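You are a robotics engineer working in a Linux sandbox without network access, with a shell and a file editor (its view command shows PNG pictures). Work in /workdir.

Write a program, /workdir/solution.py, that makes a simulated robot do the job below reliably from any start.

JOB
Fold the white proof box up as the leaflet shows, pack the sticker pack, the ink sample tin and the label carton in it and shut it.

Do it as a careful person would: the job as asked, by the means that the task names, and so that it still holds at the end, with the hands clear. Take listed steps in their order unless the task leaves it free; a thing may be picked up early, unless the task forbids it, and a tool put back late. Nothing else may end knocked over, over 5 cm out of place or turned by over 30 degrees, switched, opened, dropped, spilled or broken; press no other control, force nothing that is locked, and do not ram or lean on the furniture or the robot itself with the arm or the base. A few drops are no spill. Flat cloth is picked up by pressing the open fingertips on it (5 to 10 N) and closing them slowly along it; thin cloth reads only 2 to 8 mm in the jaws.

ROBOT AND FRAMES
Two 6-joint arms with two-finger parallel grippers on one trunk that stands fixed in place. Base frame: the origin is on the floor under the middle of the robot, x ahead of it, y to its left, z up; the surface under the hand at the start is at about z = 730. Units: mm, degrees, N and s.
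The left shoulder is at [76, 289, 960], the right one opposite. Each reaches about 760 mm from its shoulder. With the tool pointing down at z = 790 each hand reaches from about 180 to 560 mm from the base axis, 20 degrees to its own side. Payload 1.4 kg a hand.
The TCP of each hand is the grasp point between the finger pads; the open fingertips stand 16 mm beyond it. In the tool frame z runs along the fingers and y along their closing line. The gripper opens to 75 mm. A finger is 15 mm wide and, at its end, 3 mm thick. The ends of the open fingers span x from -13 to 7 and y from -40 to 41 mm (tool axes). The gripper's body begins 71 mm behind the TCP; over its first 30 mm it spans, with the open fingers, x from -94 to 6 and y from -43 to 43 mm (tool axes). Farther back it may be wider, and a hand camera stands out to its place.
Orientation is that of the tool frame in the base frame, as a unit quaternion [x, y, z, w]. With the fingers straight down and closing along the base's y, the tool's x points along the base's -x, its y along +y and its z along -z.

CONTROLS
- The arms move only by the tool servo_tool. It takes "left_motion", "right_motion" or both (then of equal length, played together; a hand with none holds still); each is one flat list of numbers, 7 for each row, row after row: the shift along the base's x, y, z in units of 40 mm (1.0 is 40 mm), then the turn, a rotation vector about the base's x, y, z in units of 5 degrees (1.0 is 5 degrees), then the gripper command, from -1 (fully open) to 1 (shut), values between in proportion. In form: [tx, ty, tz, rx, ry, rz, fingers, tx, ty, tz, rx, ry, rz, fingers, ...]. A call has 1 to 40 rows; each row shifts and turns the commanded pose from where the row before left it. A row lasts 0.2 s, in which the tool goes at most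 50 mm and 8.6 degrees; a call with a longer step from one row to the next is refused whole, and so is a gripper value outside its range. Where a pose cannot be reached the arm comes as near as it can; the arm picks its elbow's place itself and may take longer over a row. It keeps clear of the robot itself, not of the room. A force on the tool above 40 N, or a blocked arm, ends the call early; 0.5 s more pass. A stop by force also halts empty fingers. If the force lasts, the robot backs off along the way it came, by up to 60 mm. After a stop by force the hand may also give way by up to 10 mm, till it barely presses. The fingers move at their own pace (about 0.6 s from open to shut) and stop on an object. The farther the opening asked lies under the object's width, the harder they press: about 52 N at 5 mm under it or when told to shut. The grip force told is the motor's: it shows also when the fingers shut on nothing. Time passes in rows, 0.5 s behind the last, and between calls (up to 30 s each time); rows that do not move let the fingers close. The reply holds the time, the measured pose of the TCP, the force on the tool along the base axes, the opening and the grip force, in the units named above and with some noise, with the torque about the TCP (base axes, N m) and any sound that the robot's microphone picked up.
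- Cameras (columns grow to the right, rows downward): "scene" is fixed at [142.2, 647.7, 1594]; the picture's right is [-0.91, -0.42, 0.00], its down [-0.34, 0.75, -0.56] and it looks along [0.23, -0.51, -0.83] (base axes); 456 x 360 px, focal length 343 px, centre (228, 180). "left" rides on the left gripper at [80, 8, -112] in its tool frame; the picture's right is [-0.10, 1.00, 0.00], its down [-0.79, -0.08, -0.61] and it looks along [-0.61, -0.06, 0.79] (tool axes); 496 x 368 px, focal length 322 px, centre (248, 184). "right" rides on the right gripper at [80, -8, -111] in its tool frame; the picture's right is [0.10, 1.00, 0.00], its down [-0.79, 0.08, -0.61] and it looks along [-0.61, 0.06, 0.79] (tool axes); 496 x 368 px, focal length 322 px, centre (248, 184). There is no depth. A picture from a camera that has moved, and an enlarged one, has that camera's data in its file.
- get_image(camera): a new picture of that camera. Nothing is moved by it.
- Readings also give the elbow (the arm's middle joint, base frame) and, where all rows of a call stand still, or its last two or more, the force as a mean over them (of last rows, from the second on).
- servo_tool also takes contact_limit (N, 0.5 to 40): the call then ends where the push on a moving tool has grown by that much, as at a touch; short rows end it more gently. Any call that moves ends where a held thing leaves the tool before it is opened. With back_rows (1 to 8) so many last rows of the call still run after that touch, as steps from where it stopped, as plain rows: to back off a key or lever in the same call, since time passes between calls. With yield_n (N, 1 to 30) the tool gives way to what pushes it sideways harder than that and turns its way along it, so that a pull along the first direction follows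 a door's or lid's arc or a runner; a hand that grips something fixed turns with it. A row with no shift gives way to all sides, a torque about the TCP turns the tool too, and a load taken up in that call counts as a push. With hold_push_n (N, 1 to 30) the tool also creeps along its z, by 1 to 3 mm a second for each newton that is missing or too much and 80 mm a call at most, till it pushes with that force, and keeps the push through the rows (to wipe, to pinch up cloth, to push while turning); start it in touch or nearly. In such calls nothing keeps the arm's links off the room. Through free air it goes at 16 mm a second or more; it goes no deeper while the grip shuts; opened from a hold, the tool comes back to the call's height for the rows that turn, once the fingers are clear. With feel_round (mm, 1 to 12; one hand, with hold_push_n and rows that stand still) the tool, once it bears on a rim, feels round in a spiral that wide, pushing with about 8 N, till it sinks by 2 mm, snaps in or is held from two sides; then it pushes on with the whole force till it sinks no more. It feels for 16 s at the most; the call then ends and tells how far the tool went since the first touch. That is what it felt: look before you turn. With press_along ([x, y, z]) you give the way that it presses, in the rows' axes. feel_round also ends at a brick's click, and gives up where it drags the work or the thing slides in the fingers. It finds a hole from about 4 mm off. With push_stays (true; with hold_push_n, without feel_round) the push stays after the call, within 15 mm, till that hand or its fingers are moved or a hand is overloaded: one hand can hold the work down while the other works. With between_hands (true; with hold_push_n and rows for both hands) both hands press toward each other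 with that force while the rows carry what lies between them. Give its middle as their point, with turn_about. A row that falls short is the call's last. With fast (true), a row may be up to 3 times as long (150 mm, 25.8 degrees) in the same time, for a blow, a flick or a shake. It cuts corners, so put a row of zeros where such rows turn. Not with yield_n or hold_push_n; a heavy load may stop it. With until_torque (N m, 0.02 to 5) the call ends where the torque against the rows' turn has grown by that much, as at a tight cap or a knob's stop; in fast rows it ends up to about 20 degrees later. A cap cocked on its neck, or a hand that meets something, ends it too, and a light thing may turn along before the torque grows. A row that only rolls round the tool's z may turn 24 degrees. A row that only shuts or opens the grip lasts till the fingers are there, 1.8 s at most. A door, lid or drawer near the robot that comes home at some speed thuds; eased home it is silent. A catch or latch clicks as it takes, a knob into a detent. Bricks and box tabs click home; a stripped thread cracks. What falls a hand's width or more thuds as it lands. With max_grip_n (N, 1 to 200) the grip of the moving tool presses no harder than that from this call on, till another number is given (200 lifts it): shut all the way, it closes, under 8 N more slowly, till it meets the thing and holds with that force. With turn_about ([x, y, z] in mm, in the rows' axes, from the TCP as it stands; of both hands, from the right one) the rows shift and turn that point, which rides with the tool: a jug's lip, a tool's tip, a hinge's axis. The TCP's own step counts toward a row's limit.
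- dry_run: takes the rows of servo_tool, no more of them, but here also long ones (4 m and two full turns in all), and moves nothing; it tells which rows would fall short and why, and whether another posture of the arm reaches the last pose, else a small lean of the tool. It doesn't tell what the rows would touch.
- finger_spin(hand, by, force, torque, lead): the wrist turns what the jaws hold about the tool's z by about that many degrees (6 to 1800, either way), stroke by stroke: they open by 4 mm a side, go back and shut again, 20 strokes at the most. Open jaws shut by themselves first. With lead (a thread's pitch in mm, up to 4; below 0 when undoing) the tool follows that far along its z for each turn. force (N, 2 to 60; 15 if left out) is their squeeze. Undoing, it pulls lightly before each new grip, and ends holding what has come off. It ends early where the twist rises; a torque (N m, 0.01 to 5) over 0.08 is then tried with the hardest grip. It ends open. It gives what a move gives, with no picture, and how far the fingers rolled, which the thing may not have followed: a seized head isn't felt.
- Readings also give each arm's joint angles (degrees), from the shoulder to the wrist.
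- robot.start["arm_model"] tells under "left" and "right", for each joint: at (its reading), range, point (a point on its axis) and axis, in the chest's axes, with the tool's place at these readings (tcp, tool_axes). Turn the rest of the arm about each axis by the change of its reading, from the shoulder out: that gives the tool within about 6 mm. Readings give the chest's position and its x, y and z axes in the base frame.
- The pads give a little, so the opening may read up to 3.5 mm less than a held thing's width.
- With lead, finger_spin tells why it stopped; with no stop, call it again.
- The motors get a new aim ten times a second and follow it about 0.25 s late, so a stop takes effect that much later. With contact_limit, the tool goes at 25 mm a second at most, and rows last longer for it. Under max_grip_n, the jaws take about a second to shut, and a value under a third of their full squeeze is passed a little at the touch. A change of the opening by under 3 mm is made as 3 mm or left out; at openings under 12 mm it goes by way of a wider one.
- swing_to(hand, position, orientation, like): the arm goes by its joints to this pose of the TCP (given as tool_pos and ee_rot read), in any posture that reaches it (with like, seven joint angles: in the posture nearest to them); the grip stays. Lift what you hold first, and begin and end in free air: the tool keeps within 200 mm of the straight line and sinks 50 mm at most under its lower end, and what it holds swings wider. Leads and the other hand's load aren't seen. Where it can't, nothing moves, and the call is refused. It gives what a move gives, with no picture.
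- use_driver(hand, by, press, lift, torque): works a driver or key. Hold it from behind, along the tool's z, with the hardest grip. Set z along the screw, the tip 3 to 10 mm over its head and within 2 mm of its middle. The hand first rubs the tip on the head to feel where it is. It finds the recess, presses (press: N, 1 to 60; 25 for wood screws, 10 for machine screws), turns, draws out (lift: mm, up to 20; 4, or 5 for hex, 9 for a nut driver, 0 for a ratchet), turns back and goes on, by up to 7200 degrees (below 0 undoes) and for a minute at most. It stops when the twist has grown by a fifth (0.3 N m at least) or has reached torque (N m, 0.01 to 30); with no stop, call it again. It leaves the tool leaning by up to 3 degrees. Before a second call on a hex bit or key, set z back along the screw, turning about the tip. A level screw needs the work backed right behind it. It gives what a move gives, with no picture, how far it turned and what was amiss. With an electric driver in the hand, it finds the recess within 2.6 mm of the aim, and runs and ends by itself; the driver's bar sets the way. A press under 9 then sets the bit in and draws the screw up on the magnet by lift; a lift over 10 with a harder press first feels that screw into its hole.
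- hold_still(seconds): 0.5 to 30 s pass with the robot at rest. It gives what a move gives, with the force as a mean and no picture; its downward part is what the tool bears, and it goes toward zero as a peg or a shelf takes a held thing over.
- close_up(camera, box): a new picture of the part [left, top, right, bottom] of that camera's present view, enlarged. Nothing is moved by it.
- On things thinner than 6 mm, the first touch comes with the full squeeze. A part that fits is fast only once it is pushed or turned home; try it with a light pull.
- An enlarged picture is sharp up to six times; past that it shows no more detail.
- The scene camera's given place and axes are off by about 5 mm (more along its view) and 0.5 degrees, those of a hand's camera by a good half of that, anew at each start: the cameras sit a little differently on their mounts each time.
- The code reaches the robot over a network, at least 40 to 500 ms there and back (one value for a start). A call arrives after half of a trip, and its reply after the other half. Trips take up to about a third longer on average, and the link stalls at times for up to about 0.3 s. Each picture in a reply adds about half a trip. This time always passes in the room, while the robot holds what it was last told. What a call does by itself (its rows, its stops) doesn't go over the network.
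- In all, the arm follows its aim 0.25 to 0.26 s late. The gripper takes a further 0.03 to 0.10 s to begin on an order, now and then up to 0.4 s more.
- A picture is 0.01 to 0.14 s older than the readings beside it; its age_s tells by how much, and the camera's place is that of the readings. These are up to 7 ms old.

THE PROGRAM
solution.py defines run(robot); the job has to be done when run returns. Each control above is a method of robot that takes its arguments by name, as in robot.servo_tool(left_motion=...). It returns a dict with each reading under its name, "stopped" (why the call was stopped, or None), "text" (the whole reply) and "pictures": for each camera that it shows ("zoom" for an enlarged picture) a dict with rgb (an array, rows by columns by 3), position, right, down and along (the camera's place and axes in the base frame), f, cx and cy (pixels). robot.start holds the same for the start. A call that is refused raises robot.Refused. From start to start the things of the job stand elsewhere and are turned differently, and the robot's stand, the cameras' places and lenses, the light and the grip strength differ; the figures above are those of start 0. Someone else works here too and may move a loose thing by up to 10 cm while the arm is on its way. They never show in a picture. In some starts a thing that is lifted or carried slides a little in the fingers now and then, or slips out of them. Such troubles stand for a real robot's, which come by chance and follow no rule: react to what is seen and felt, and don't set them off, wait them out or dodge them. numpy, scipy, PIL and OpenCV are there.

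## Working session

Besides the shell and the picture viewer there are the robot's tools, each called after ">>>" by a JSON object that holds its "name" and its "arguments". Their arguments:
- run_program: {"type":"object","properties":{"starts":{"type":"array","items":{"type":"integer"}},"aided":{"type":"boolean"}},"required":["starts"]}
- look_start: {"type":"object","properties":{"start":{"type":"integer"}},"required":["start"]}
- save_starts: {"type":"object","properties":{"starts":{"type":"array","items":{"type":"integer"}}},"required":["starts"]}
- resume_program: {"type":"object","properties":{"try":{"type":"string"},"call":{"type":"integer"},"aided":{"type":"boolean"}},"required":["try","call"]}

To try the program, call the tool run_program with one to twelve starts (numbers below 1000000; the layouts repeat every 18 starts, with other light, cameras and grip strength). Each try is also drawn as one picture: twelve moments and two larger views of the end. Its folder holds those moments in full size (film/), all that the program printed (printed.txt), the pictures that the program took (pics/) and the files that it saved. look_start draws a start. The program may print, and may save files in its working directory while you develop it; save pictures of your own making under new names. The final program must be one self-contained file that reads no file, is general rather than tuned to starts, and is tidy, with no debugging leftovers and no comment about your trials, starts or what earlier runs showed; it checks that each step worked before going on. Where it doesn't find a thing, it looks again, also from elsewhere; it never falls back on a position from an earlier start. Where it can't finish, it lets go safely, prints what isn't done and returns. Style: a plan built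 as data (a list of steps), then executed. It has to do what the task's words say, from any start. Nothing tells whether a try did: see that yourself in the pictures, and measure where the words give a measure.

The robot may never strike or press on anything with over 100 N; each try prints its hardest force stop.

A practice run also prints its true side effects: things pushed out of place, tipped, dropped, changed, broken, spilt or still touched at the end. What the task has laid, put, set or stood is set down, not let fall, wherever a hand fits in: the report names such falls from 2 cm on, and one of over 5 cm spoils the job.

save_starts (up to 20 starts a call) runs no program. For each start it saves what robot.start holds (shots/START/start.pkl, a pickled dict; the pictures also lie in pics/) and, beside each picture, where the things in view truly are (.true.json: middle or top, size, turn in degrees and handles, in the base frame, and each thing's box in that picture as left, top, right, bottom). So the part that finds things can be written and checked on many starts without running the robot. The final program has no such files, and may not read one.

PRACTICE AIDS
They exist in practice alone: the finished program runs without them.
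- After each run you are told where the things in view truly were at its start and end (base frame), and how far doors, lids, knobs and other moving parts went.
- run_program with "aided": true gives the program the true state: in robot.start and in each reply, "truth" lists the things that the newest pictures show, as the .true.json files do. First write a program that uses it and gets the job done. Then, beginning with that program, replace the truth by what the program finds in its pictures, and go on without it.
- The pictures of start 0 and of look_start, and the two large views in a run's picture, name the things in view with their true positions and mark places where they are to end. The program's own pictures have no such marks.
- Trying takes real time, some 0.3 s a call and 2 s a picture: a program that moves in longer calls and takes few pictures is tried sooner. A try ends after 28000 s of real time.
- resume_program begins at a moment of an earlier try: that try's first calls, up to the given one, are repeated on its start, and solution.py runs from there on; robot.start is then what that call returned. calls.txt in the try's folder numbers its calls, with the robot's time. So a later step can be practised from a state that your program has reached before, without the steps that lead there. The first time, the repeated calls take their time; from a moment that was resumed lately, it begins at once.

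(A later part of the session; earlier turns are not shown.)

```bash
cd /workdir; ls; wc -l src/*; cat src/9_job*
```

```text
build.py
dev
pics
runs
shots
solution.py
src
start0
    14 src/0_head.py
    80 src/1_geometry.py
   174 src/2_arms.py
    95 src/3_box.py
   269 src/4a_vision.py
   116 src/4b_survey.py
   290 src/5_hands.py
   134 src/6_eyes.py
   263 src/7_folding.py
   178 src/8_lid.py
   105 src/8b_packing.py
   285 src/9_job.py
  2003 total
# ---------------------------------------------------------------- the job

SPOTS, YAWS = list(product(range(300, 521, 20), range(0, 341, 20))), np.arange(-22.5, 46, 7.5)
TURNED = {name: 85 if 'back' in name else 78 for name in EARS}     # short of this an ear catches the wall that rises against it
LOCKED = 82     # only its tabs keep the front wall steeper than this
SLIPS = vec((10, -8, -3), (-10, 8, 3), (10, 8, 3), (-10, -8, -3))


class Job(Packer):
    """The steps of the plan, each with its check."""

    def served(self, pose, needs):
        """For how many of these actions in a row, each with its folds, the hands would reach if the box lay there."""
        real = self.box
        if any(np.linalg.norm(pose - other) < 25 for other in self.shunned) and needs[0][1] not in (Job.carry, Job.slide):
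            return 0
        try:
            for count, (angles, act, *args) in enumerate(needs):
                self.box = real.moved(pose).bent(angles)
                if not self.feasible(act.reach(self, *args)):
                    return count
            return len(needs)
        finally:
            self.box = real

    def route(self, needs):
        """The next stop on the way to the nearest free place that serves best, or None, and how many of the actions that serves."""
        here, things = self.box.pose, cKDTree(self.things[:, :2])
        rims = self.box.frame().inv()(self.box.rims())

        def clearance(pose):
            F = planar(*pose)
            points = F(rims)
            return min(things.query(points[:, :2])[0].min(), F([(0, 0, 0), (0, 70, 0)])[:, 0].min() - self.edge - 40,
                       points[:, 0].min() - 100, self.wall + 20 - points[:, 1].max())
        least, best, first = min(16, clearance(here) - 2), (self.served(here, needs), 1), None
        places = np.array([(*spot, yaw) for spot in SPOTS for yaw in (YAWS if self.handles() else here[2:])])
        for pose in sorted(places, key=lambda pose: np.linalg.norm((pose - here) * (1, 1, 2.5))):
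            if best == (len(needs), 1):
                break
            count = self.served(pose, needs) if clearance(pose) > 20 else 0
            for margin in (1, .4, 0):
                if (count, margin) > best and all(self.served(pose + margin * slip, needs[:count]) == count for slip in SLIPS):
                    for stop in (np.r_[here[:2], pose[2]], np.r_[pose[:2], here[2]], pose):
                        if min(map(clearance, np.r_[np.linspace(here, stop, 8), np.linspace(stop, pose, 8)])) > least:
                            best, first = (count, margin), stop
        return first, best[0]

    def bring(self, *needs):
        """Moves the box until the hands reach for these actions, or for as many of the first ones as they can anywhere."""
        for _ in range(7):
            stop, count = self.route(needs)
            if not count and self.shunned:
                self.shunned = []
                stop, count = self.route(needs)
            if not count:
                raise Trouble('there is no place on the table where the hands reach the box')
            if stop is None:
                return
            needs = needs[:count]
            ways = [({}, act, arm, self.box.pose + part * (stop - self.box.pose))
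                    for act in (Job.carry, Job.slide) for part in (1, .5) for arm in self.arms]
            _, act, arm, stop = next((way for way in ways if self.served(self.box.pose, [way])), ways[-1])
            self.park(self.other(arm))
            act(self, arm, stop)
            self.look(arm)
        raise Trouble('the box does not come to where the hands reach it')

    def look_at(self, name):
        self.look(self.left, name, at=(*HINGES[name][1], 0))

    def fold_up(self, name, rest):
        """Folds a panel until it stays at this angle."""
        top, arm, laid, stage = max(52, rest / SPRING + 2), self.left, [], 0
        strokes = [({name: 0}, Job.ratchet, arm, name, top), ({name: 50}, Job.roll, arm, name, top), ({name: 72}, Job.lay, arm, name, top)]
        for _ in range(18):
            now = self.box.angle[name]
            if now > rest - 3 - min(len(laid), 3):
                return
            stage = int(now > 45) + int(now > (64 if stage else 73))
            self.bring(*strokes[stage:1 + int(rest > 48) + int(rest > 67)])
            self.park(self.right)
            strokes[stage][1](self, arm, name, min(top + (6 + sum(laid)) * (stage == 2), 174))
            self.look_at(name)
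            if stage == 2:
                laid.append(min(12, (rest - self.box.angle[name]) / SPRING))
            if self.box.angle[name] < now + 4:
                self.failed.append(self.chosen)
        raise Trouble(f'the {name} does not stay up')

    def check_wings(self):
        """A wing that has been pushed outward would catch on a side wall, and is folded again."""
        for name in WINGS:
            self.look_at(name)
            if self.box.angle[name] < 88:
                self.fold_up(name, 94)

    def turn_ears(self):
        left, right = self.arms
        holds = {name: (right, list(product((-60, 0, 60), (-112, -168))), (Job.roll_ear, left, name)) for name in EARS}
        self.bounds = {**dict.fromkeys(SIDES, (51, 102)), **dict.fromkeys(EARS, (-33, 15)), **self.bounds}
        self.look(left, *EARS, farther=80)
        for name in EARS * 3:
            if self.box.angle[name] < TURNED[name]:
                self.bring(*(({}, Job.hold, *holds[ear]) for ear in sorted(EARS, key=name.__ne__) if self.box.angle[ear] < TURNED[ear]))
                self.park(left)
                self.hold(*holds[name])
                self.roll_ear(left, name)
                self.park(left)
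                self.let_go(right)
                self.park(right)
                self.look(left, name, HINGES[name][0], at=(*np.multiply(HINGES[name][1], (.65, 1)), 25))
        if min(self.box.angle[name] for name in EARS) < 76:
            raise Trouble('an ear does not stay in')

    def advance_front(self):
        """Lifts the front wall if it lies; else rolls it over the ears and presses its tabs home."""
        left, right = self.arms
        lift, roll = ((Job.hold, left, [(0, 20), (0, 45)], (act, right)) for act in (Job.lift_front, Job.roll_front))
        if self.box.angle['front wall'] < 30:
            self.fold_up('inner wall', 19)
            self.bring(({}, *lift), ({'front wall': 54}, *roll))
        else:
            self.bring(({}, *roll))
        _, *hold, (act, _) = lift if self.box.angle['front wall'] < 30 else roll
        self.park(right)
        self.hold(*hold, (act, right))
        self.sounds = ''
        act(self, right)
        if act is Job.roll_front and 6 < right.opening < PINCHED + 1 and not self.clicked():
            self.box = self.box.bent({**TRAY, 'wall top': 58, 'inner wall': 122})
            self.let_go(left)
            with suppress(Trouble):
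                self.look(left, at=(0, 30, 0))
                self.press_top(left, right)
            self.park(left)
        self.let_go(right, 26 if self.clicked() else OPEN)
        self.leave()
        self.box = self.box.bent(TRAY if self.clicked() else {})
        self.look(left, 'front wall', *['inner wall', *SIDES] * (not self.clicked()), at=(0, -60, 20), farther=50)

    def lock_front(self):
        for _ in range(4):
            if self.box.angle['front wall'] < LOCKED:
                self.advance_front()
        if self.box.angle['front wall'] < LOCKED:
            raise Trouble('the tabs do not click home')

    def lid_work(self, stage):
        """The actions at the box from a stage on: lifting the lid, swinging it up, packing, shutting."""
        left, right = self.arms
        stages = [[({}, Job.lift_lid, left)], [(LIFTED, Job.swing_lid, left), ({}, Job.hold_floor, right)],
                  [(RAISED, Job.transfer, right, name) for name in self.items if self.within_reach(name)],
                  [(RAISED, Job.hold_front, right), (RAISED, Job.lower_lid, left)]]
        return chain(*stages[stage:])

    def look_at_lid(self):
        self.park(self.left)
        self.look(self.right, 'back wall', 'lid', 'lid flap', at=(0, 80, 40), farther=70)

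    def raise_lid(self):
        left, right = self.arms
        for _ in range(5):
            height = on_lid(self.box.angle['back wall'], self.box.angle['lid'], 144)[1]
            if height > 130 and self.box.angle['back wall'] > 28:
                return
            stage = int(height > 32 and self.box.angle['back wall'] > 7)
            self.bring(*self.lid_work(stage))
            self.park(left)
            self.hold_floor(right)
            (self.lift_lid, self.swing_lid)[stage](left)
            self.box = self.box.bent((LIFTED, RAISED)[stage])
            self.let_go(right)
            self.look_at_lid()
        raise Trouble('the lid does not stay up')

    def within_reach(self, name):
        return any(self.right.solve(grasp(self.items[name], *how).shifted(60 * Z))[1] > 3
                   for how in product(range(0, 360, 180 if ITEMS[name].width < ITEMS[name].length else 30), range(-40, 41, 10), (0, -8, 8)))

    def pack_item(self, name):
        """Makes a few tries at laying an item in its place; tells whether it lies in the box."""
        transfer = ({}, Job.transfer, self.right, name)
        for tries_left in (3, 2, 1, 0):
            self.park(self.left)
            self.seek_item(name)
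            place = self.items[name]
            if not tries_left or np.linalg.norm(self.box.frame().inv()(place[:3])[:2] - ITEMS[name].spot) < 18:
                return self.inside(place)
            if self.within_reach(name) and self.route([transfer])[1]:
                self.look(self.right)
                self.bring(transfer, *self.lid_work(2))
                self.park(self.left)
                self.transfer(self.right, name)
            else:
                self.draw_near(self.right, name)

    def pack(self):
        """Packs the items in their order; one that lies too far, or is not got hold of, comes after the others."""
        for name in sorted(self.items, key=lambda name: not self.within_reach(name)) * 3:
            if name in self.items and self.pack_item(name):
                del self.items[name]
                self.list_things()
        if self.items:
            raise Trouble(f'the box lacks the {" and the ".join(self.items)}')

    def is_shut(self):
        return self.box.angle['back wall'] + self.box.angle['lid'] > 172

    def close_lid(self):
        left, right = self.arms
        self.list_things()
        self.bring(*self.lid_work(3))
        self.look_at_lid()
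        try:
            self.hold_front(right)
            self.lower_lid(left)
            self.tuck_flap(right, left)
            self.press_lid(right)
        finally:
            self.leave()
            self.things = np.concatenate([self.things, *(self.box.bent({'back wall': 50, 'lid': lid}).raised() for lid in (20, 40, 60))])
        self.wait(10)
        self.look_at_lid()

    def shut(self):
        for _ in range(3):
            if not self.is_shut():
                self.close_lid()
        if not self.is_shut():
            raise Trouble('the lid does not stay shut')

    def leave(self):
        """Lets go of whatever the hands touch, and takes them away."""
        for arm in sorted(self.arms, key=lambda arm: -lowest(arm.true())) * 2:
            with suppress(Trouble, self.robot.Refused):
                if lowest(arm.true()) < CRUISE - 10:
                    self.let_go(arm, min(OPEN, arm.opening + 20))
                self.park(arm)

    def attempt(self, creases, step, *args):
        """Does a step; after trouble the hands let go, the box is looked at anew, and the step is begun again elsewhere."""
        self.failed, self.shunned = [], []
        for self.setbacks in range(4):
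            try:
                if self.setbacks and 'lid' in creases:
                    self.look_at_lid()
                elif self.setbacks and creases:
                    self.look(self.left, *creases)
                return step(self, *args)
            except (Trouble, self.robot.Refused) as trouble:
                if self.setbacks == 3:
                    raise
                print(f'Once more, since {trouble}')
                self.failed.append(self.chosen)
                self.shunned.append(self.box.pose)
                self.leave()


PLAN = [    # what is done, the creases that it works on, and how it is done
    ('find the blank and map the table', [], Job.survey),
    ('stand the right side up', ['right side'], Job.fold_up, 'right side', 86),
    ('stand the left side up', ['left side'], Job.fold_up, 'left side', 86),
    ('turn the four ears in', SIDES + EARS, Job.turn_ears),
    ('roll the front wall over the ears and lock it', FRONT, Job.lock_front),
    ('fold the left wing of the lid', ['left lid wing'], Job.fold_up, 'left lid wing', 94),
    ('fold the right wing of the lid', ['right lid wing'], Job.fold_up, 'right lid wing', 94),
    ('fold the flap of the lid', ['lid flap'], Job.fold_up, 'lid flap', 60),
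    ('see that both wings still stand', WINGS, Job.check_wings),
    ('raise the back wall and the lid', ['back wall', 'lid'], Job.raise_lid),
    ('pack the three items', ['back wall', 'lid'], Job.pack),
    ('shut the lid and tuck its flap in', ['back wall', 'lid'], Job.shut),
]


def run(robot):
    job = Job(robot)
    for done, (what, *how) in enumerate(PLAN):
        try:
            job.attempt(*how)
        except (Trouble, robot.Refused) as trouble:
            print(f'Stopped, since {trouble}. Not done:', '; '.join(what for what, *_ in PLAN[done:]))
            break
        print('Done:', what)
    job.leave()
```

```bash
cd /workdir; cat src/7_folding*
```

```text
# ---------------------------------------------------------------- folding

SPRING = .59    # the share of its deepest fold that a crease keeps
ALONG = {'side': (-40, -20, 0, 20, 40), 'wall': (-15, 0, 15), 'wing': (-20, 0, 20), 'flap': (-20, 0, 20)}
SIDES = ['left side', 'right side']
EARS = ['left back ear', 'right back ear', 'left front ear', 'right front ear']
FRONT = ['front wall', 'wall top', 'inner wall']
TRAY = dict.fromkeys(SIDES + EARS[2:] + FRONT, 90)
PRESSES = [(4, 0, 20), (14, 0, 20), (26, 12, 20), (28, 0, 20), (6, 0, 45), (32, 13, 20), (34, 0, 45), (34, 15, 20), (34, 0, 45)]   # push, opening, pinch
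PINCHED = 10.5  # the opening at which the front wall, an ear and the inner wall lie close


def corner_drop(lean):
    """How far a leaning finger's corner stands out under the middle of its end."""
    return 5 * abs(sin(lean))


class Folder(Eyes):
    """Moving the blank, and folding its panels."""

    @action
    def slide(self, arm, pose):
        """Presses on the box's floor with the open fingertips and slides it to a place, without turning it."""
        pose = np.r_[pose[:2], self.box.pose[2]]

        def grips(yaw, lean):
            return [F * placed(turn(Z, yaw) @ fingers(0, lean), (3 + corner_drop(lean)) * Z) for F in (self.box.frame(), planar(*pose))]
        T0, T1 = grips(*(yield Reach(arm, product(range(0, 360, 30), range(-30, 31, 15)), grips, lambda yaw, lean: .2 * abs(lean), press=14)))
        down = [(tip(), -14 * Z)]
        drag = [(tip(), -14 * Z + 6 * (T1.p - T0.p) / (10 + np.linalg.norm(T1.p - T0.p)))]
        self.travel(arm, T0.shifted(20 * Z), OPEN, tolerance=3)
        self.move(arm, *touch(T0), Way(T0, push=down), Way(T0, push=drag), Way(T1, push=drag, speed=12), Way(T1, push=drag, rows=3))
        T = arm.true()
        self.move(arm, Way(T, push=down, rows=2), Way(T, rows=1), Way(T.shifted(45 * Z)))
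        self.box = self.box.moved(pose)

    def handles(self):
        return [name for name in SIDES if self.box.angle[name] > 55]

    @action
    def carry(self, arm, pose):
        """Takes a standing side by its faces, and slides and turns the box to a place."""
        def grip(box, side, along, flip, lean, r=32):
            angle = box.angle[SIDES[side]]
            return box.crease(SIDES[side]) * placed(fingers(angle - 90, lean, flip), vec(r * cos(angle), along, MID + r * sin(angle)))

        def poses(*how):
            return [grip(box, *how, r) for box in (self.box, self.box.moved(pose)) for r in (70, 32)]
        options = product(map(SIDES.index, self.handles()), (0, -25, 25), (1, -1), (0, -20, 20))
        above, T0, after, T1 = poses(*(yield Reach(arm, options, poses, lambda side, along, flip, lean: .1 * (abs(along) + abs(lean)))))
        self.travel(arm, above, 26, tolerance=2)
        self.move(arm, Way(T0, speed=15), Way(None, 0, rows=5), max_grip_n=30)
        drag = [(tip(), 2 * (T1.p - T0.p) / (3 + np.linalg.norm(T1.p - T0.p)))]
        self.move(arm, Way(T1.shifted(Z), push=drag, speed=12), Way(None, push=drag, rows=2), Way(None, rows=1), Way(None, 24, rows=4), Way(after))
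        self.box = self.box.moved(pose)

    @action
    def hold(self, arm, spots, work):
        """Presses the blank down at one of these spots with the shut fingertips, well clear of the other hand's work."""
        def pose(u, v, yaw, lean, z=2):
            return self.box.frame() * placed(turn(Z, yaw) @ fingers(0, lean), vec(u, v, z + corner_drop(lean)))

        @lru_cache(maxsize=None)
        def clearances(*how):
            q = arm.solve(pose(*how))[0]
            balls = np.r_[spheres(arm, q), spheres(arm, arm.pressing(q, 16))]
            return [gap(balls, other) for other in swept]
        swept, backed = self.swept(*work), [spot for spot in spots if self.box.frame()((*spot, 0))[0] > self.edge + 15]
        options = ((*spot, *how) for spot in backed for how in product(range(0, 360, 30), range(-40, 41, 20)))
        options = (how for how in options if arm.solve(pose(*how))[1] > 0 and max(clearances(*how), default=0) > 12)
        how = yield Reach(arm, options, lambda *how: [pose(*how), pose(*how, 70)],
                          lambda *how: .05 * abs(how[3]) - .4 * max(min(60, free) - 12 * i for i, free in enumerate(clearances(*how))), press=16)
        self.travel(arm, pose(*how, 15), 0, tolerance=3)
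        self.move(arm, *touch(pose(*how)), Way(pose(*how), push=[(tip(), -16 * Z)]))

    @action
    def ratchet(self, arm, name, top):
        """One finger holds the blank down inside a crease, the other bites the panel's edge, and the hand tips over."""
        C, length, now = self.box.crease(name), HINGES[name][3], max(0, self.box.angle[name])
        first, last = (length * cis(a) + 7 for a in (now, top))
        span, tilts = first.real, {min(np.angle(last / first, True), t) for t in (52, 46, 40)}
        press, grip = 26 - 4 * (now > 12), (13, 11, 15)[len(self.failed) % 3]

        def pose(along, flip, w, tilt, z=2):
            return C * placed(fingers(tilt, 0, flip), vec(-7, along, z), tip(-flip, w))

        def poses(along, flip, most):
            return [*(pose(along, flip, span, t) for t in (most, 0, most / 2)), pose(along, flip, span + 8, 0, 60)]

        def cost(along, flip, most):
            return .02 * abs(along) + .05 * arm.load(arm.solve(pose(along, flip, length, 25))[0], vec(0, 0, -20, 0, 0, 0))[1] - .8 * most
        along, flip, most = yield Reach(arm, product(ALONG[name[-4:]], (1, -1), tilts), poses, cost, [name], 25)
        at = partial(pose, along, flip)

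        def way(w, tilt, ask, down, lift=0, pull=0, **timing):
            return Way(at(w, tilt), ask, [(tip(-flip, w), -down * Z), (tip(flip, w), lift * Z - pull * C.R[:, 0])], **timing)
        self.travel(arm, at(span + 9, -3, 14 + length * sin(now)), span + 9, tolerance=1.2)
        self.move(arm, *touch(at(span + 9, -3)), way(span + 9, -3, span + 9, press - 7, -6))
        self.move(arm, way(span, -3, span - 22, press - 7, -6, 2, rows=9), max_grip_n=grip)
        for tilts in ((0, 3, 6), (10, 14), (18, 22), np.linspace(22, max(22, most), 6)[1:]):
            ways = [way(span - .15 * max(0, t - 22), t, span - 22, press - .15 * max(0, t - 22), min(t - 2, 3), 2, rows=3) for t in tilts]
            if not self.move(arm, *ways, max_grip_n=grip) or (now < 12 and arm.opening < span - 19):
                break
        else:
            self.wait(6)
        w = min(arm.opening + 25, OPEN)
        self.move(arm, way(w, tilts[-1], w, 16, rows=3), way(w, 6, w, 6, speed=14), Way(at(w, 6, 4)), Way(at(w, 6, 16 + length)), max_grip_n=45)

    @action
    def roll(self, arm, name, top):
        """Takes a standing panel by its faces and bends it over."""
        C, now = self.box.crease(name), self.box.angle[name]
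        start, end = max(now, 75), min(88, SPRING * top + 8)

        def pose(along, flip, angle, r=10):
            return C * placed(fingers(angle - 90, 0, flip), vec(r * cos(angle), along, MID + r * sin(angle)))

        def poses(along, flip, most):
            return [*(pose(along, flip, a) for a in np.linspace(most, start, 3)), pose(along, flip, start, 60)]
        along, flip, top = yield Reach(arm, product(ALONG[name[-4:]], (1, -1), {min(top, t) for t in range(128, 153, 3)}), poses,
                                       lambda along, flip, most: .02 * abs(along) - most, [name], 10)
        at, w = partial(pose, along, flip), 26 + 2 * HINGES[name][3] * sin(start - now)
        self.travel(arm, at(start, 55), w, tolerance=1.5)
        self.move(arm, Way(at(start, 10 + w / 2 * cos(start)), speed=15), Way(at(start), 0, rows=6), max_grip_n=45)
        self.move(arm, *[Way(at(start + f * (top - start)), push=[(tip(), -(3 + 7 * f) * Z)], twist=-.6 * f * C.R[:, 1], rows=1) for f in np.linspace(0, 1, 30)])
        self.wait(12)
        self.move(arm, *[Way(at(a), rows=1) for a in np.linspace(top, end, 16)], Way(None, 30, rows=3), Way(at(end, 60)))

    @action
    def lay(self, arm, name, top):
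        """One finger holds the blank down well inside a crease while the other closes on the standing panel and lays it over."""
        C, length, now = self.box.crease(name), HINGES[name][3], self.box.angle[name]
        foot, path = -min(OPEN - 8 - length * cos(now), length + 4), []
        for angle in np.linspace(now, top, 9):
            spot = (.68 * length - 2j) * cis(angle) - foot
            tilt = np.angle(spot, True)
            path.append((angle, max(abs(spot), length * cos(angle - tilt) - foot * cos(tilt)), tilt))

        def pose(along, flip, w, tilt, z=2):
            return C * placed(fingers(tilt, 0, flip), vec(foot, along, z), tip(-flip, w))

        def cost(along, flip):
            return .02 * abs(along) + .05 * arm.load(arm.solve(pose(along, flip, length, 25))[0], vec(0, 0, -20, 0, 0, 0))[1]
        along, flip = yield Reach(arm, product(ALONG[name[-4:]], (1, -1)), lambda *how: [pose(*how, OPEN, 1, 60), *(pose(*how, *p[1:]) for p in path[::-3])],
                                  cost, [name], 24)
        at = partial(pose, along, flip)

        def way(w, tilt, down=0, **timing):
            return Way(at(w, tilt), w, [(tip(-flip, w), -20 * Z), (tip(flip, w), -down * Z)], **timing)
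        self.travel(arm, at(OPEN, 1, 14 + length * sin(now)), OPEN, tolerance=1.5)
        self.move(arm, *touch(at(OPEN, 1)), way(OPEN, 1))
        self.move(arm, way(OPEN, .6 * path[0][2]), *[way(w, tilt, max(0, -6 * cos(a)), rows=3) for a, w, tilt in path], max_grip_n=45)
        self.wait(10)
        self.move(arm, way(min(arm.opening + 25, OPEN), path[-1][2], rows=3), way(OPEN, 4, speed=14), Way(at(OPEN, 4, 4)), Way(at(OPEN, 4, 16 + length)))

    @action
    def roll_ear(self, arm, name):
        """Takes an upright ear by its faces and turns it round its crease."""
        side, at, out, _ = HINGES[name]
        outward, start, top = np.sign(at[0]), self.box.angle[name], 158 if 'back' in name else 152

        def pose(flip, lean, wall, angle, up=0):
            R = np.array([np.cross(flip * Z, -outward * X), flip * Z, -outward * X]).T @ turn(Y, lean)
            return self.box.bent({side: wall, name: angle}).panel(name) * placed(R, vec(outward * (117 + up), at[1] + 40 * out[1], MID))

        def poses(*how):
            return [pose(*how, start, 50), *(pose(*how, a) for a in np.linspace(start, top, 5)), pose(*how, 86, 50)]
        how = yield Reach(arm, product((1, -1), (0, -10, 10, -20, 20), (84, 88)), poses, lambda flip, lean, wall: .2 * abs(lean) + .3 * (wall - 84))
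        self.travel(arm, pose(*how, start, 36), 40, tolerance=2)
        self.move(arm, Way(pose(*how, start), speed=15))
        self.move(arm, Way(None, 0, rows=4), max_grip_n=24)
        self.bounds[name] = (-33, 120)
        self.move(arm, *[Way(pose(*how, a), rows=1) for a in np.linspace(start, top, 23)[1:]])
        self.wait(15)
        self.move(arm, *[Way(pose(*how, a), rows=1) for a in np.linspace(top, 86, 11)[1:]], Way(None, 24, rows=3), Way(pose(*how, 86, 50)))

    def at_front(self, lean, flip, spot, w, tilt):
        """The tool frame whose inner fingertip is at a spot: (out from the front wall's crease) + 1j * (up)."""
        lean *= np.clip((70 - spot.real) / 70, 0, 1)
        return self.box.crease('front wall') * placed(fingers(tilt, lean, flip), vec(spot.real, -40, spot.imag + corner_drop(lean)), tip(-flip, w))

    def follow_front(self, arm, how, path):
        """Leads the inner fingertip through spots, each with the opening, the hand's tilt and the finger's push."""
        for spot, w, tilt, push in path:
            T = self.at_front(*how, spot, w, tilt)
            force = [(tip(-how[1], w), self.box.crease('front wall').R @ vec(push.real, 0, push.imag))]
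            self.move(arm, Way(T, w, force, speed=8), Way(T, w, force, rows=1), max_grip_n=45)
            self.settle(arm, T, 6, gain=.5)
        arm.extra[:] = 0

    @action
    def lift_front(self, arm):
        """Gets the shut fingertips under the front wall, and pushes it up against the ears."""
        edge = max(58, self.box.crease('front wall').inv()(self.box.panel('inner wall')((0, -192.6, 0)))[0])
        path = [(edge + 14 + 4j, 0, -42, 0), (edge - 9 + 4j, 0, -42, 0), (56 + 9j, 0, -42, -3 + 2j)]
        path += [(MID * 1j + 44 * cis(wall), 0, wall / 4 - 50, 6j * cis(wall)) for wall in (30, 50, 72, 94)]
        how = yield Reach(arm, product((0, 15, 30), (1, -1)), lambda *how: [self.at_front(*how, *p[:3]) for p in path[::2]], lambda lean, flip: .1 * lean)
        self.travel(arm, self.at_front(*how, *path[0][:3]), 0, tolerance=1.5)
        self.follow_front(arm, how, path[1:])
        self.wait(6)
        self.move(arm, *(Way(self.at_front(*how, spot, 0, -38), speed=12) for spot in (30 + 36j, 70 + 36j, 100 + 60j)))

    def front_spot(self, arm):
        """Where the fingertips are: out from the front wall's crease, and up."""
        return self.box.crease('front wall').inv()(arm.true()(tip()))[[0, 2]]

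    @action
    def roll_front(self, arm):
        """Folds the inner wall over the ears with one finger, while the other keeps the front wall up, and pinches both walls together."""
        now, bent = self.box.angle['front wall'], max(20, self.box.angle['wall top'] + self.box.angle['inner wall'] + 6)
        path = []
        for wall, bend in [*((wall, bent) for wall in np.linspace(now, 90, 4)), *((90, bend) for bend in np.arange(164, bent + 6, -16)[::-1])]:
            spot = MID * 1j + 50.1 * cis(wall) + 6.7 * cis(wall + bend / 4) + (min(40, 34 + bend / 15, 12 + .45 * bend) - 1j) * cis(wall + bend)
            span = MID * 1j + (min(30, spot.imag) - 6j) * cis(wall) - spot
            push = (2 + min(3, bend / 25)) * (wall - now) / (90 - now) * cis(wall + bend + 90)
            path.append((spot, 60 if wall < 89 else min(60, abs(span)), max(-36, np.angle(span, True)), push))
        above, pinch = (path[0][0] + 32 * cis(max(0, now + bent - 90)), *path[0][1:3]), (-9 + 14j, 10, 0)

        def leaves_room(how):
            q, margin = arm.solve(self.at_front(*how, *pinch))
            return margin > 0 and self.feasible(Folder.press_top.reach(self, self.other(arm), arm), spheres(arm, q) + (0, 0, 0, 4))
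        how = yield Reach(arm, filter(leaves_room, ((20, 1), (20, -1), (30, -1))),
                          lambda *how: [self.at_front(*how, *p[:3]) for p in (above, *path[:-1:2], path[-1], pinch)], lambda lean, flip: -.6 * lean, FRONT)
        self.travel(arm, self.at_front(*how, *above), above[1], tolerance=1.5)
        self.follow_front(arm, how, path)
        T = self.at_front(*how, *pinch)
        self.move(arm, Way(T, 0, rows=8), max_grip_n=20)
        for tries_left in (3, 2, 1, 0):     # opening and shutting under a push works the fingers down the walls
            self.move(arm, Way(T, 0, rows=6), max_grip_n=45)
            if self.front_spot(arm)[1] < 26 or arm.opening < 6 or not tries_left:
                break
            self.move(arm, Way(T, push=[(tip(), -12 * Z)]), Way(T, 26, [(tip(), -12 * Z)], rows=5), Way(T, 0, [(tip(), -12 * Z)], rows=5), max_grip_n=45)
        self.move(arm, Way(arm.true(), 0, rows=3), max_grip_n=20)

    @action
    def press_top(self, arm, other):
        """Presses on the front wall's top while the other hand eases and tightens its pinch, so that the inner wall's tabs go down into their slots."""
        def pose(along, yaw, lean, tilt, z, out=-5):
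            return self.box.crease('front wall') * placed(turn(Y, -tilt) @ turn(X, lean) @ turn(Z, yaw) @ fingers(), vec(out, along, z))
        how = yield Reach(arm, product((68, 78), (60, 90, 120, 240, 270, 300), (-30, -20, -10, 0), (0, 10, 20, 30)),
                          lambda *how: [pose(*how, 80), pose(*how, 52)],
                          lambda along, yaw, lean, tilt: .1 * (along + abs(yaw % 180 - 90) + abs(tilt - 10)), FRONT, 30)
        pinch, out = other.true(), -5
        for _ in range(4):
            self.travel(arm, pose(*how, 75, out), 0, tolerance=2)
            self.track(arm, pose(*how, 62, out), tolerance=1)
            arm.extra[:] = 0
            for force, w, grip in PRESSES:
                self.move(arm, Way(pose(*how, 54, out), push=[(tip(), -force * Z)], speed=4))
                aside, height = self.front_spot(arm)
                if height < 46 - force / 3 or self.clicked():
                    break
                self.move(other, Way(pinch, w, rows=8), max_grip_n=grip)
            if self.clicked():
                self.wait(3)
            self.let_go(arm)
            if self.clicked():
                return
            self.move(other, Way(pinch, 0, rows=8), max_grip_n=20)
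            out += 4 * np.sign(out - aside)

    def clicked(self):
        return self.sounds.count('click') >= 2
```

```bash
cd /workdir; python3 build.py; (timeout 900 python3 dev/offline.py 3 0 > /tmp/off_a.txt 2>&1 &) ; cat src/0_head.py src/8_lid.py src/8b_packing.py
```

```text
"""Folds the white proof box as its leaflet shows, packs the three things in it and shuts it."""
import re
from collections import namedtuple
from contextlib import suppress
from functools import lru_cache, partial, wraps
from itertools import chain, product

import cv2
import numpy as np
from scipy.ndimage import uniform_filter1d
from scipy.optimize import least_squares
from scipy.spatial import cKDTree
from scipy.spatial.distance import cdist
from scipy.spatial.transform import Rotation as Rot
# ---------------------------------------------------------------- the lid

WINGS = ['left lid wing', 'right lid wing']
LID = ['lid', 'lid flap', *WINGS]
LIFTED, SWUNG, RAISED = {'back wall': 16, 'lid': 2}, {'back wall': 90, 'lid': 32}, {'back wall': 44, 'lid': 13}
ASTRIDE = 44    # the opening with which one finger lies on the lid and the other behind the back wall


def on_lid(wall, lid, a, off=0):
    """How far back and how high a spot of the lid's outside is, a given way from its crease."""
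    spot = 86.5 + MID * 1j + 49.9 * cis(wall) + (a - (MID + off) * 1j) * cis(wall + lid * (a > 0))
    return spot.real, spot.imag


def on_flap(lid, flap, depth, off=-2):
    """The same for a spot of the flap's outside, with the back wall upright."""
    spot = complex(*on_lid(90, lid, 163.1, -MID)) + (depth - (MID + off) * 1j) * cis(90 + lid + flap)
    return spot.real, spot.imag


class Closer(Folder):
    """Raising the lid and shutting it."""

    def midline(self, yaw, lean, v, z, point=tip()):
        """The fingertips at a place over the box's middle line, the hand leaning toward the back."""
        return self.box.frame() * placed(turn(X, -lean) @ turn(Z, yaw) @ fingers(), vec(0, v, z), point)

    @action
    def hold_floor(self, arm):
        """Presses the box's floor down with the shut fingertips, leaning away from the lid."""
        def pose(yaw, lean, z):
            return self.midline(yaw, lean, -24, z)

        def clear_of_lid(how):
            return gap(spheres(arm, arm.solve(pose(*how, 2))[0])[LIMB], self.box.bent(SWUNG).raised()) > 3 - 5 * self.setbacks
        how = yield Reach(arm, filter(clear_of_lid, product((90, 270), (-28, -24))), lambda *how: [pose(*how, 70), pose(*how, 2)],
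                          lambda yaw, lean: 2 * lean, press=22)
        self.travel(arm, pose(*how, 20), 0, tolerance=3)
        self.move(arm, *touch(pose(*how, 2)), Way(pose(*how, 2), push=[(tip(), -22 * Z)]))

    @action
    def lift_lid(self, arm):
        """Lifts the lid by its flap, pulling it straight so that the back wall's crease gives, till it stays high enough for a finger to get under it."""
        wall, lid, flap = (self.box.angle[name] for name in ('back wall', 'lid', 'lid flap'))

        def folded(top, part):
            return self.box.bent({'back wall': wall + part * (top - wall), 'lid': lid + part * max(0, 8 - lid), 'lid flap': flap + 4 * (part > .1)})

        def pose(flip, lean, top, part, up=0):
            R = np.array([np.cross(flip * Z, -Y), flip * Z, -Y]).T @ turn(Y, lean)
            return folded(top, part).panel('lid flap') * placed(R, vec(0, 309.5 + up, MID))
        how = yield Reach(arm, product((1, -1), (0, -15, 15), (38, 46)), lambda *how: [pose(*how, 0, 40), *(pose(*how, part) for part in (0, .5, 1))],
                          lambda flip, lean, top: .3 * abs(lean) - top)
        self.travel(arm, pose(*how, 0, 40), 30, tolerance=2)
        self.move(arm, Way(pose(*how, 0), speed=15), Way(None, 0, rows=5), max_grip_n=20)
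        self.move(arm, *[Way(pose(*how, part), push=[(tip(), 6 * min(1, 3 * part) * folded(how[2], part).panel('lid').R[:, 1])], rows=1) for part in np.linspace(0, 1, 16)])
        self.wait(8)
        self.move(arm, *[Way(pose(*how, part), rows=1) for part in np.linspace(1, .5, 6)], Way(None, 36, rows=4), Way(pose(*how, .45, 45)))

    def behind(self, lean, z):
        """Where the fingertips come down behind the lid."""
        return self.midline(90, lean, on_lid(self.box.angle['back wall'], self.box.angle['lid'], 163)[0] + 26, z)

    @action
    def swing_lid(self, arm):
        """Pushes the lid up from under its far end: first the back wall rises, and once that stands the lid's crease gives."""
        wall, lid = self.box.angle['back wall'], self.box.angle['lid']
        v, z = on_lid(wall, lid, 144, 16)
        path = [(v, max(z, 14)), *(on_lid(*angles, 144) for angles in (*np.linspace((wall + 6, lid), (86, max(lid, 18)), 8), (90, 25), SWUNG.values()))]
        lean, = yield Reach(arm, product((35, 40, 45)), lambda lean: [self.behind(35, path[0][1]), *(self.midline(90, lean, *p) for p in path[::2])],
                            lambda lean: .2 * abs(lean - 40), LID)
        self.travel(arm, self.behind(35, path[0][1]), 0, tolerance=3)
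        self.move(arm, *[Way(self.midline(90, lean, *p), speed=20) for p in path])
        self.wait(12)
        back = [on_lid(*angles, 144) for angles in ((84, 24), (64, 18), (44, 12), (30, 7))]
        self.move(arm, *[Way(self.midline(90, lean, *p), speed=20) for p in back], Way(self.midline(90, 35, back[-1][0] + 30, back[-1][1])))

    @action
    def hold_front(self, arm):
        """One fingertip on the front wall's top and the other as a stop before that wall keep the box from sliding."""
        path = [(-84, 90), (-84, 45), (-125, 95), (-64, 85)]
        self.front = yield Reach(arm, product((90, 270), (-55, -50)), lambda *how: [self.midline(*how, *p) for p in path], lambda yaw, lean: .2 * lean)
        at = partial(self.midline, *self.front)
        for v in (-85, -79):
            self.travel(arm, at(v - 8, 53), 22, tolerance=1.5)
            self.move(arm, Way(at(v, 50), speed=4), *touch(at(v, 45)), Way(at(v, 45), push=[(tip(), -12 * Z)]), max_grip_n=45)
            if arm.miss(at(v, 45)) < 20:
                return
            self.let_go(arm)
        raise Trouble('the finger slips off the front wall')

    @action
    def lower_lid(self, arm):
        """One finger stands the back wall up and brings the lid most of the way down; the other ends as a stop behind the wall."""
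        wall, lid, back = self.box.angle['back wall'], self.box.angle['lid'], self.box.frame().R[:, 1]

        def pose(lean, wall, lid, off=-4.5):
            return self.midline(90, min(lean, 190 - wall - lid), *on_lid(wall, lid, 42, off), tip(-1, ASTRIDE))
        path = [*np.linspace((wall, lid), (90, max(lid, 44)), 4), (90, 54), (90, 61), (90, 66)]
        lean, = yield Reach(arm, product((40, 45, 50)), lambda lean: [self.behind(lean, 45), *(pose(lean, *p) for p in path[::2]), pose(lean, 90, 90)],
                            lambda lean: .2 * abs(lean - 45), LID)
        self.travel(arm, self.behind(lean, 45), 0, tolerance=4)
        self.move(arm, Way(pose(lean, wall, lid, 30), ASTRIDE), Way(pose(lean, wall, lid, 6)))
        for wall, lid in path[1:]:
            force = lid / 20 * (cos(wall + lid) * Z - sin(wall + lid) * back)
            self.track(arm, pose(lean, wall, lid), tolerance=2, push=[(tip(-1, ASTRIDE), force)])
        if (arm.true()(tip(-1, ASTRIDE)) - pose(lean, wall, lid)(tip(-1, ASTRIDE)))[2] > 4:
            raise Trouble('the lid catches on something')
        self.wait(8)
        self.box = self.box.bent({'back wall': 90, 'lid': 67})

    def feel_lid(self, arm):
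        """Notes the box's place from where the fingers astride the lid's crease are, and tells the lid's angle."""
        B = self.box.frame()
        front, rear = B.inv()(arm.true()([tip(side, arm.opening) for side in (-1, 1)]))[:, 1:] @ (1, 1j)
        self.box = self.box.moved((*B((0, rear.real - 86.5, 0))[:2], self.box.pose[2]))
        return np.angle(-1j * (front - rear.real - 51.4j), True) - 4

    def sight_lid(self, arm, angle):
        """Notes the half-shut lid's angle, near a given one, from a picture from the side."""
        picture = self.peer(arm, self.box.frame()((0, -50, 70)), 400, 15, -20)
        fit = max((Fit(self.box.bent({'lid': angle + by}), [picture], (5, 3, 2), [6 if name in LID[:2] else 2 for name in HINGES], reaches=(7, 5, 4, 3, 2, 2))
                   for by in (-6, -3, 0, 3, 6)), key=Fit.share)
        if fit.share('lid') < .38:
            raise Trouble('the lid has not come down')
        self.box = self.box.bent({'lid': fit.box.angle['back wall'] + fit.box.angle['lid'] - 91 if fit.share() > .58 else angle})

    def steer_lid(self, holder, angle, down, forward, *parts):
        """The hand astride the lid's crease takes the lid to another angle, with these forces on its fingers, while the other hand goes its ways."""
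        T, B = holder.true(holder.goal), self.box.frame()
        T = about(T(tip(1, ASTRIDE)), B.R[:, 0], angle - self.box.angle['lid']) * T
        self.box = self.box.bent({'lid': angle})
        self.play((holder, [Way(T, push=[(tip(-1, ASTRIDE), -down * Z), (tip(1, ASTRIDE), -forward * B.R[:, 1])], rows=5)]), *parts)
        self.settle(holder, T, 1.3, tries=2, gain=.6)

    def lead_flap(self, arm, holder, depth):
        """A fingertip bends the flap back, so far from its crease, and goes down with it to the front wall's top; tells how far the lid has come."""
        at, lid, flap = partial(self.midline, *self.front), self.box.angle['lid'], min(self.box.angle['lid flap'], 62)
        bias = lid - self.feel_lid(holder)
        v, z = on_flap(lid, flap - 8, depth, 3)
        self.travel(arm, at(v - 16, z + 8), 0, tolerance=2)
        self.track(arm, at(v, z), tolerance=1.5)
        for angle, bend in (*((lid, bend) for bend in np.arange(103, flap + 4, -10)[::-1]), *((angle, 106) for angle in np.linspace(lid + 4, 80, 4))):
            astray, push = self.feel_lid(holder) + bias - self.box.angle['lid'], 4 * (bend - flap) / (103 - flap)
            v, z = on_flap(angle + astray, bend, depth - .4 * (angle - lid))
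            T = at(v, max(z, 56))
            self.steer_lid(holder, angle, 2.6 + .12 * (angle - lid), 1.5 + .8 * push, (arm, [Way(T, push=[(tip(), push * self.box.frame().R[:, 1])], rows=5)]))
            self.settle(arm, T, 3, tries=2)
        arm.extra[:] = holder.extra[:] = 0
        return self.feel_lid(holder) + bias

    def tuck_flap(self, arm, holder):
        """Brings the flap in behind the front wall while the other hand is astride the lid's crease."""
        at = partial(self.midline, *self.front)
        holder.extra[:], holder.goal = 0, holder.q
        self.steer_lid(holder, self.box.angle['lid'], 3.3, 1.5)
        if not self.move(arm, Way(None, rows=3), Way(at(-90, 51)), Way(at(-135, 58))):
            self.move(arm, Way(at(-135, 58)))
        away = (arm, [Way(at(-86, 62), rows=5), Way(at(-125, 72))])
        for depth in (31, 27, 31):
            self.sight_lid(arm, self.feel_lid(holder))
            if self.lead_flap(arm, holder, depth) > 76:
                self.steer_lid(holder, 86, 5, 1, away)
                self.feel_lid(holder)
                self.box = self.box.bent({'lid': 90, 'lid flap': 86})
                return
            self.steer_lid(holder, 63, 2.5, 2.5, away)
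        raise Trouble('the flap does not go in')

    @action
    def press_lid(self, arm):
        how = yield Reach(arm, product((0, 90, 180, 270), (-10, -20, -30, -40)), lambda *how: [self.midline(*how, -55, z) for z in (110, 53)],
                          lambda yaw, lean: .2 * abs(lean), LID)
        T = self.midline(*how, -55, 53)
        self.travel(arm, T.shifted(40 * Z), 0, tolerance=3)
        self.move(arm, Way(T, speed=8), Way(T, push=[(tip(), -4 * Z)]))
        self.wait(8)
        self.let_go(arm)
# ---------------------------------------------------------------- packing

def grasp(place, turned, lean, tilt):
    """The tool frame that takes an item across its width."""
    x, y, z, yaw = place
    height = 3 + corner_drop(lean) + 10 * cos(lean) + 26 * abs(sin(tilt))
    return planar(x, y, yaw, z) * placed(turn(Z, 90 + turned) @ fingers(tilt, lean), height * Z, tip() - 10 * Z)


def backed(T, by):
    return T.shifted(-by * T.R[:, 2])


class Packer(Closer):
    """Finding the items and laying them in the box."""

    def inside(self, place):
        return np.abs(self.box.frame().inv()(place[:3])[:2]).max() < 72

    def spot_item(self, name, picture, most=2.5):
        """Notes where an item is, if this picture shows it well enough."""
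        place, miss = find_item(name, picture, self.items[name][2])
        if place is not None and np.linalg.norm(place[:2] - self.items[name][:2]) > 20:
            on_board = cv2.pointPolygonTest(np.float32(self.board[:, :2]), tuple(map(float, place[:2])), True) > -15
            place, miss = find_item(name, picture, BOARD_FLOOR if on_board else TABLE + 3 * self.inside(place))
        if miss < most:
            self.items[name] = place
            self.list_things()
        return miss < most

    def seek_item(self, name):
        """Looks for an item where it was, then in the box and over the table."""
        x, y = self.items[name][:2]
        for spot, distance in (((x, y), 280), ((x, y), 420), (self.box.pose[:2], 350), *((spot, 400) for spot in BESIDE)):
            with suppress(OutOfReach):
                if self.spot_item(name, self.peer(self.right, vec(*spot, TABLE), distance, width=OPEN), 3.5):
                    return
        raise Trouble(f'the {name} is not to be seen')

    @action
    def transfer(self, arm, name):
        """Takes an item and sets it down in the box; gives up where it is not where it was seen or is not held."""
        item, seen, B = ITEMS[name], self.items[name], self.box.frame()

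        def grips(turned, lean, tilt, spun):
            goal = (*B((*item.spot, 3)), self.box.pose[2] + spun - turned)
            return grasp(self.items[name], turned, lean, tilt), grasp(goal, turned, lean, tilt)

        def poses(*how):
            take, put = grips(*how)
            return [backed(take, 70), take.shifted(60 * Z), take, put.shifted(80 * Z), put]

        def cost(turned, lean, tilt, spun):
            return .15 * abs(lean) + abs(tilt) - 2 * finger_room(name, self.items, turned).min()

        def holds():
            return abs(arm.opening - item.width) < 7
        turns = (0, 180) if item.width < item.length else range(0, 360, 30)
        how = yield Reach(arm, product(turns, range(-40, 41, 10), (0, -8, 8), (0, 180)), poses, cost)
        self.travel(arm, backed(grips(*how)[0], 70), OPEN, tolerance=3)
        self.wait(.5)
        picture = self.shoot(arm)
        spotted = {other: self.spot_item(other, picture) for other in self.items}
        if not spotted[name] or np.linalg.norm(self.items[name][:2] - seen[:2]) > 20:
            return
        self.items[name][3] = seen[3] + wrap(2 * (self.items[name][3] - seen[3])) / 2 * (item.width < item.length)
        (take, put), laid = grips(*how), np.r_[B((*item.spot, 3)), self.box.pose[2]]
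        spare = finger_room(name, self.items, how[0])
        take = take.shifted((spare[0] - spare[1]) / 2 * take.R[:, 1])
        self.track(arm, backed(take, 44), item.width + spare.sum(), 1.2, max_grip_n=item.grip)
        self.move(arm, Way(take, speed=8), Way(take, rows=2))
        if arm.miss(take) < 10:
            self.move(arm, Way(None, 0, rows=10))
        else:
            self.failed.append(how)
        if holds():
            self.move(arm, Way(take.shifted(25 * Z), speed=8))
        if holds():
            try:
                self.travel(arm, put.shifted(36 * Z), tolerance=1.5, cruise=CRUISE + 20)
            except (Trouble, self.robot.Refused):
                self.failed.append(how)
                put, laid = take, self.items[name]
                self.travel(arm, put.shifted(25 * Z), tolerance=3, cruise=CRUISE + 20)
        if holds():
            self.move(arm, Way(put.shifted(5 * Z), speed=10), Way(put, speed=3), Way(put, push=[(tip(), -1.5 * Z)], rows=4))
            self.items[name] = laid
        T = arm.true(arm.goal)
        self.move(arm, Way(T, item.width + 14, rows=4), Way(T.shifted(70 * Z), speed=12))

    @action
    def draw_near(self, arm, name):
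        """Hooks the shut fingertips behind an item and draws it along the board toward the shoulder."""
        place = self.items[name]
        home, along = unit((arm.chain.points[0] - place[:3]) * (1, 1, 0)), np.linalg.svd(self.board - self.board.mean(0))[2][0]
        way = unit(along * (along @ home) + home / 10)
        hook = place[:3] + (((item_corners(name, place) - place[:3]) @ way).min() - 10) * way + (ITEMS[name].height - 7) * Z

        def poses(yaw, lean):
            T = placed(from_rotvec(lean * np.cross(Z, home)) @ turn(Z, yaw) @ DOWN, hook)
            return [T.shifted(by) for by in (25 * Z, 0, 75 * way)]
        above, T0, T1 = poses(*(yield Reach(arm, product((-60, -30, 30, 60), range(0, 61, 3)), poses, lambda yaw, lean: .5 * lean)))
        self.travel(arm, above, 0, tolerance=1.5)
        self.move(arm, Way(T0, speed=6), Way(T0, rows=2), Way(T1, speed=5), Way(T1, rows=2), Way(T1.shifted(50 * Z), speed=12))
        place[:3] += 60 * way
```

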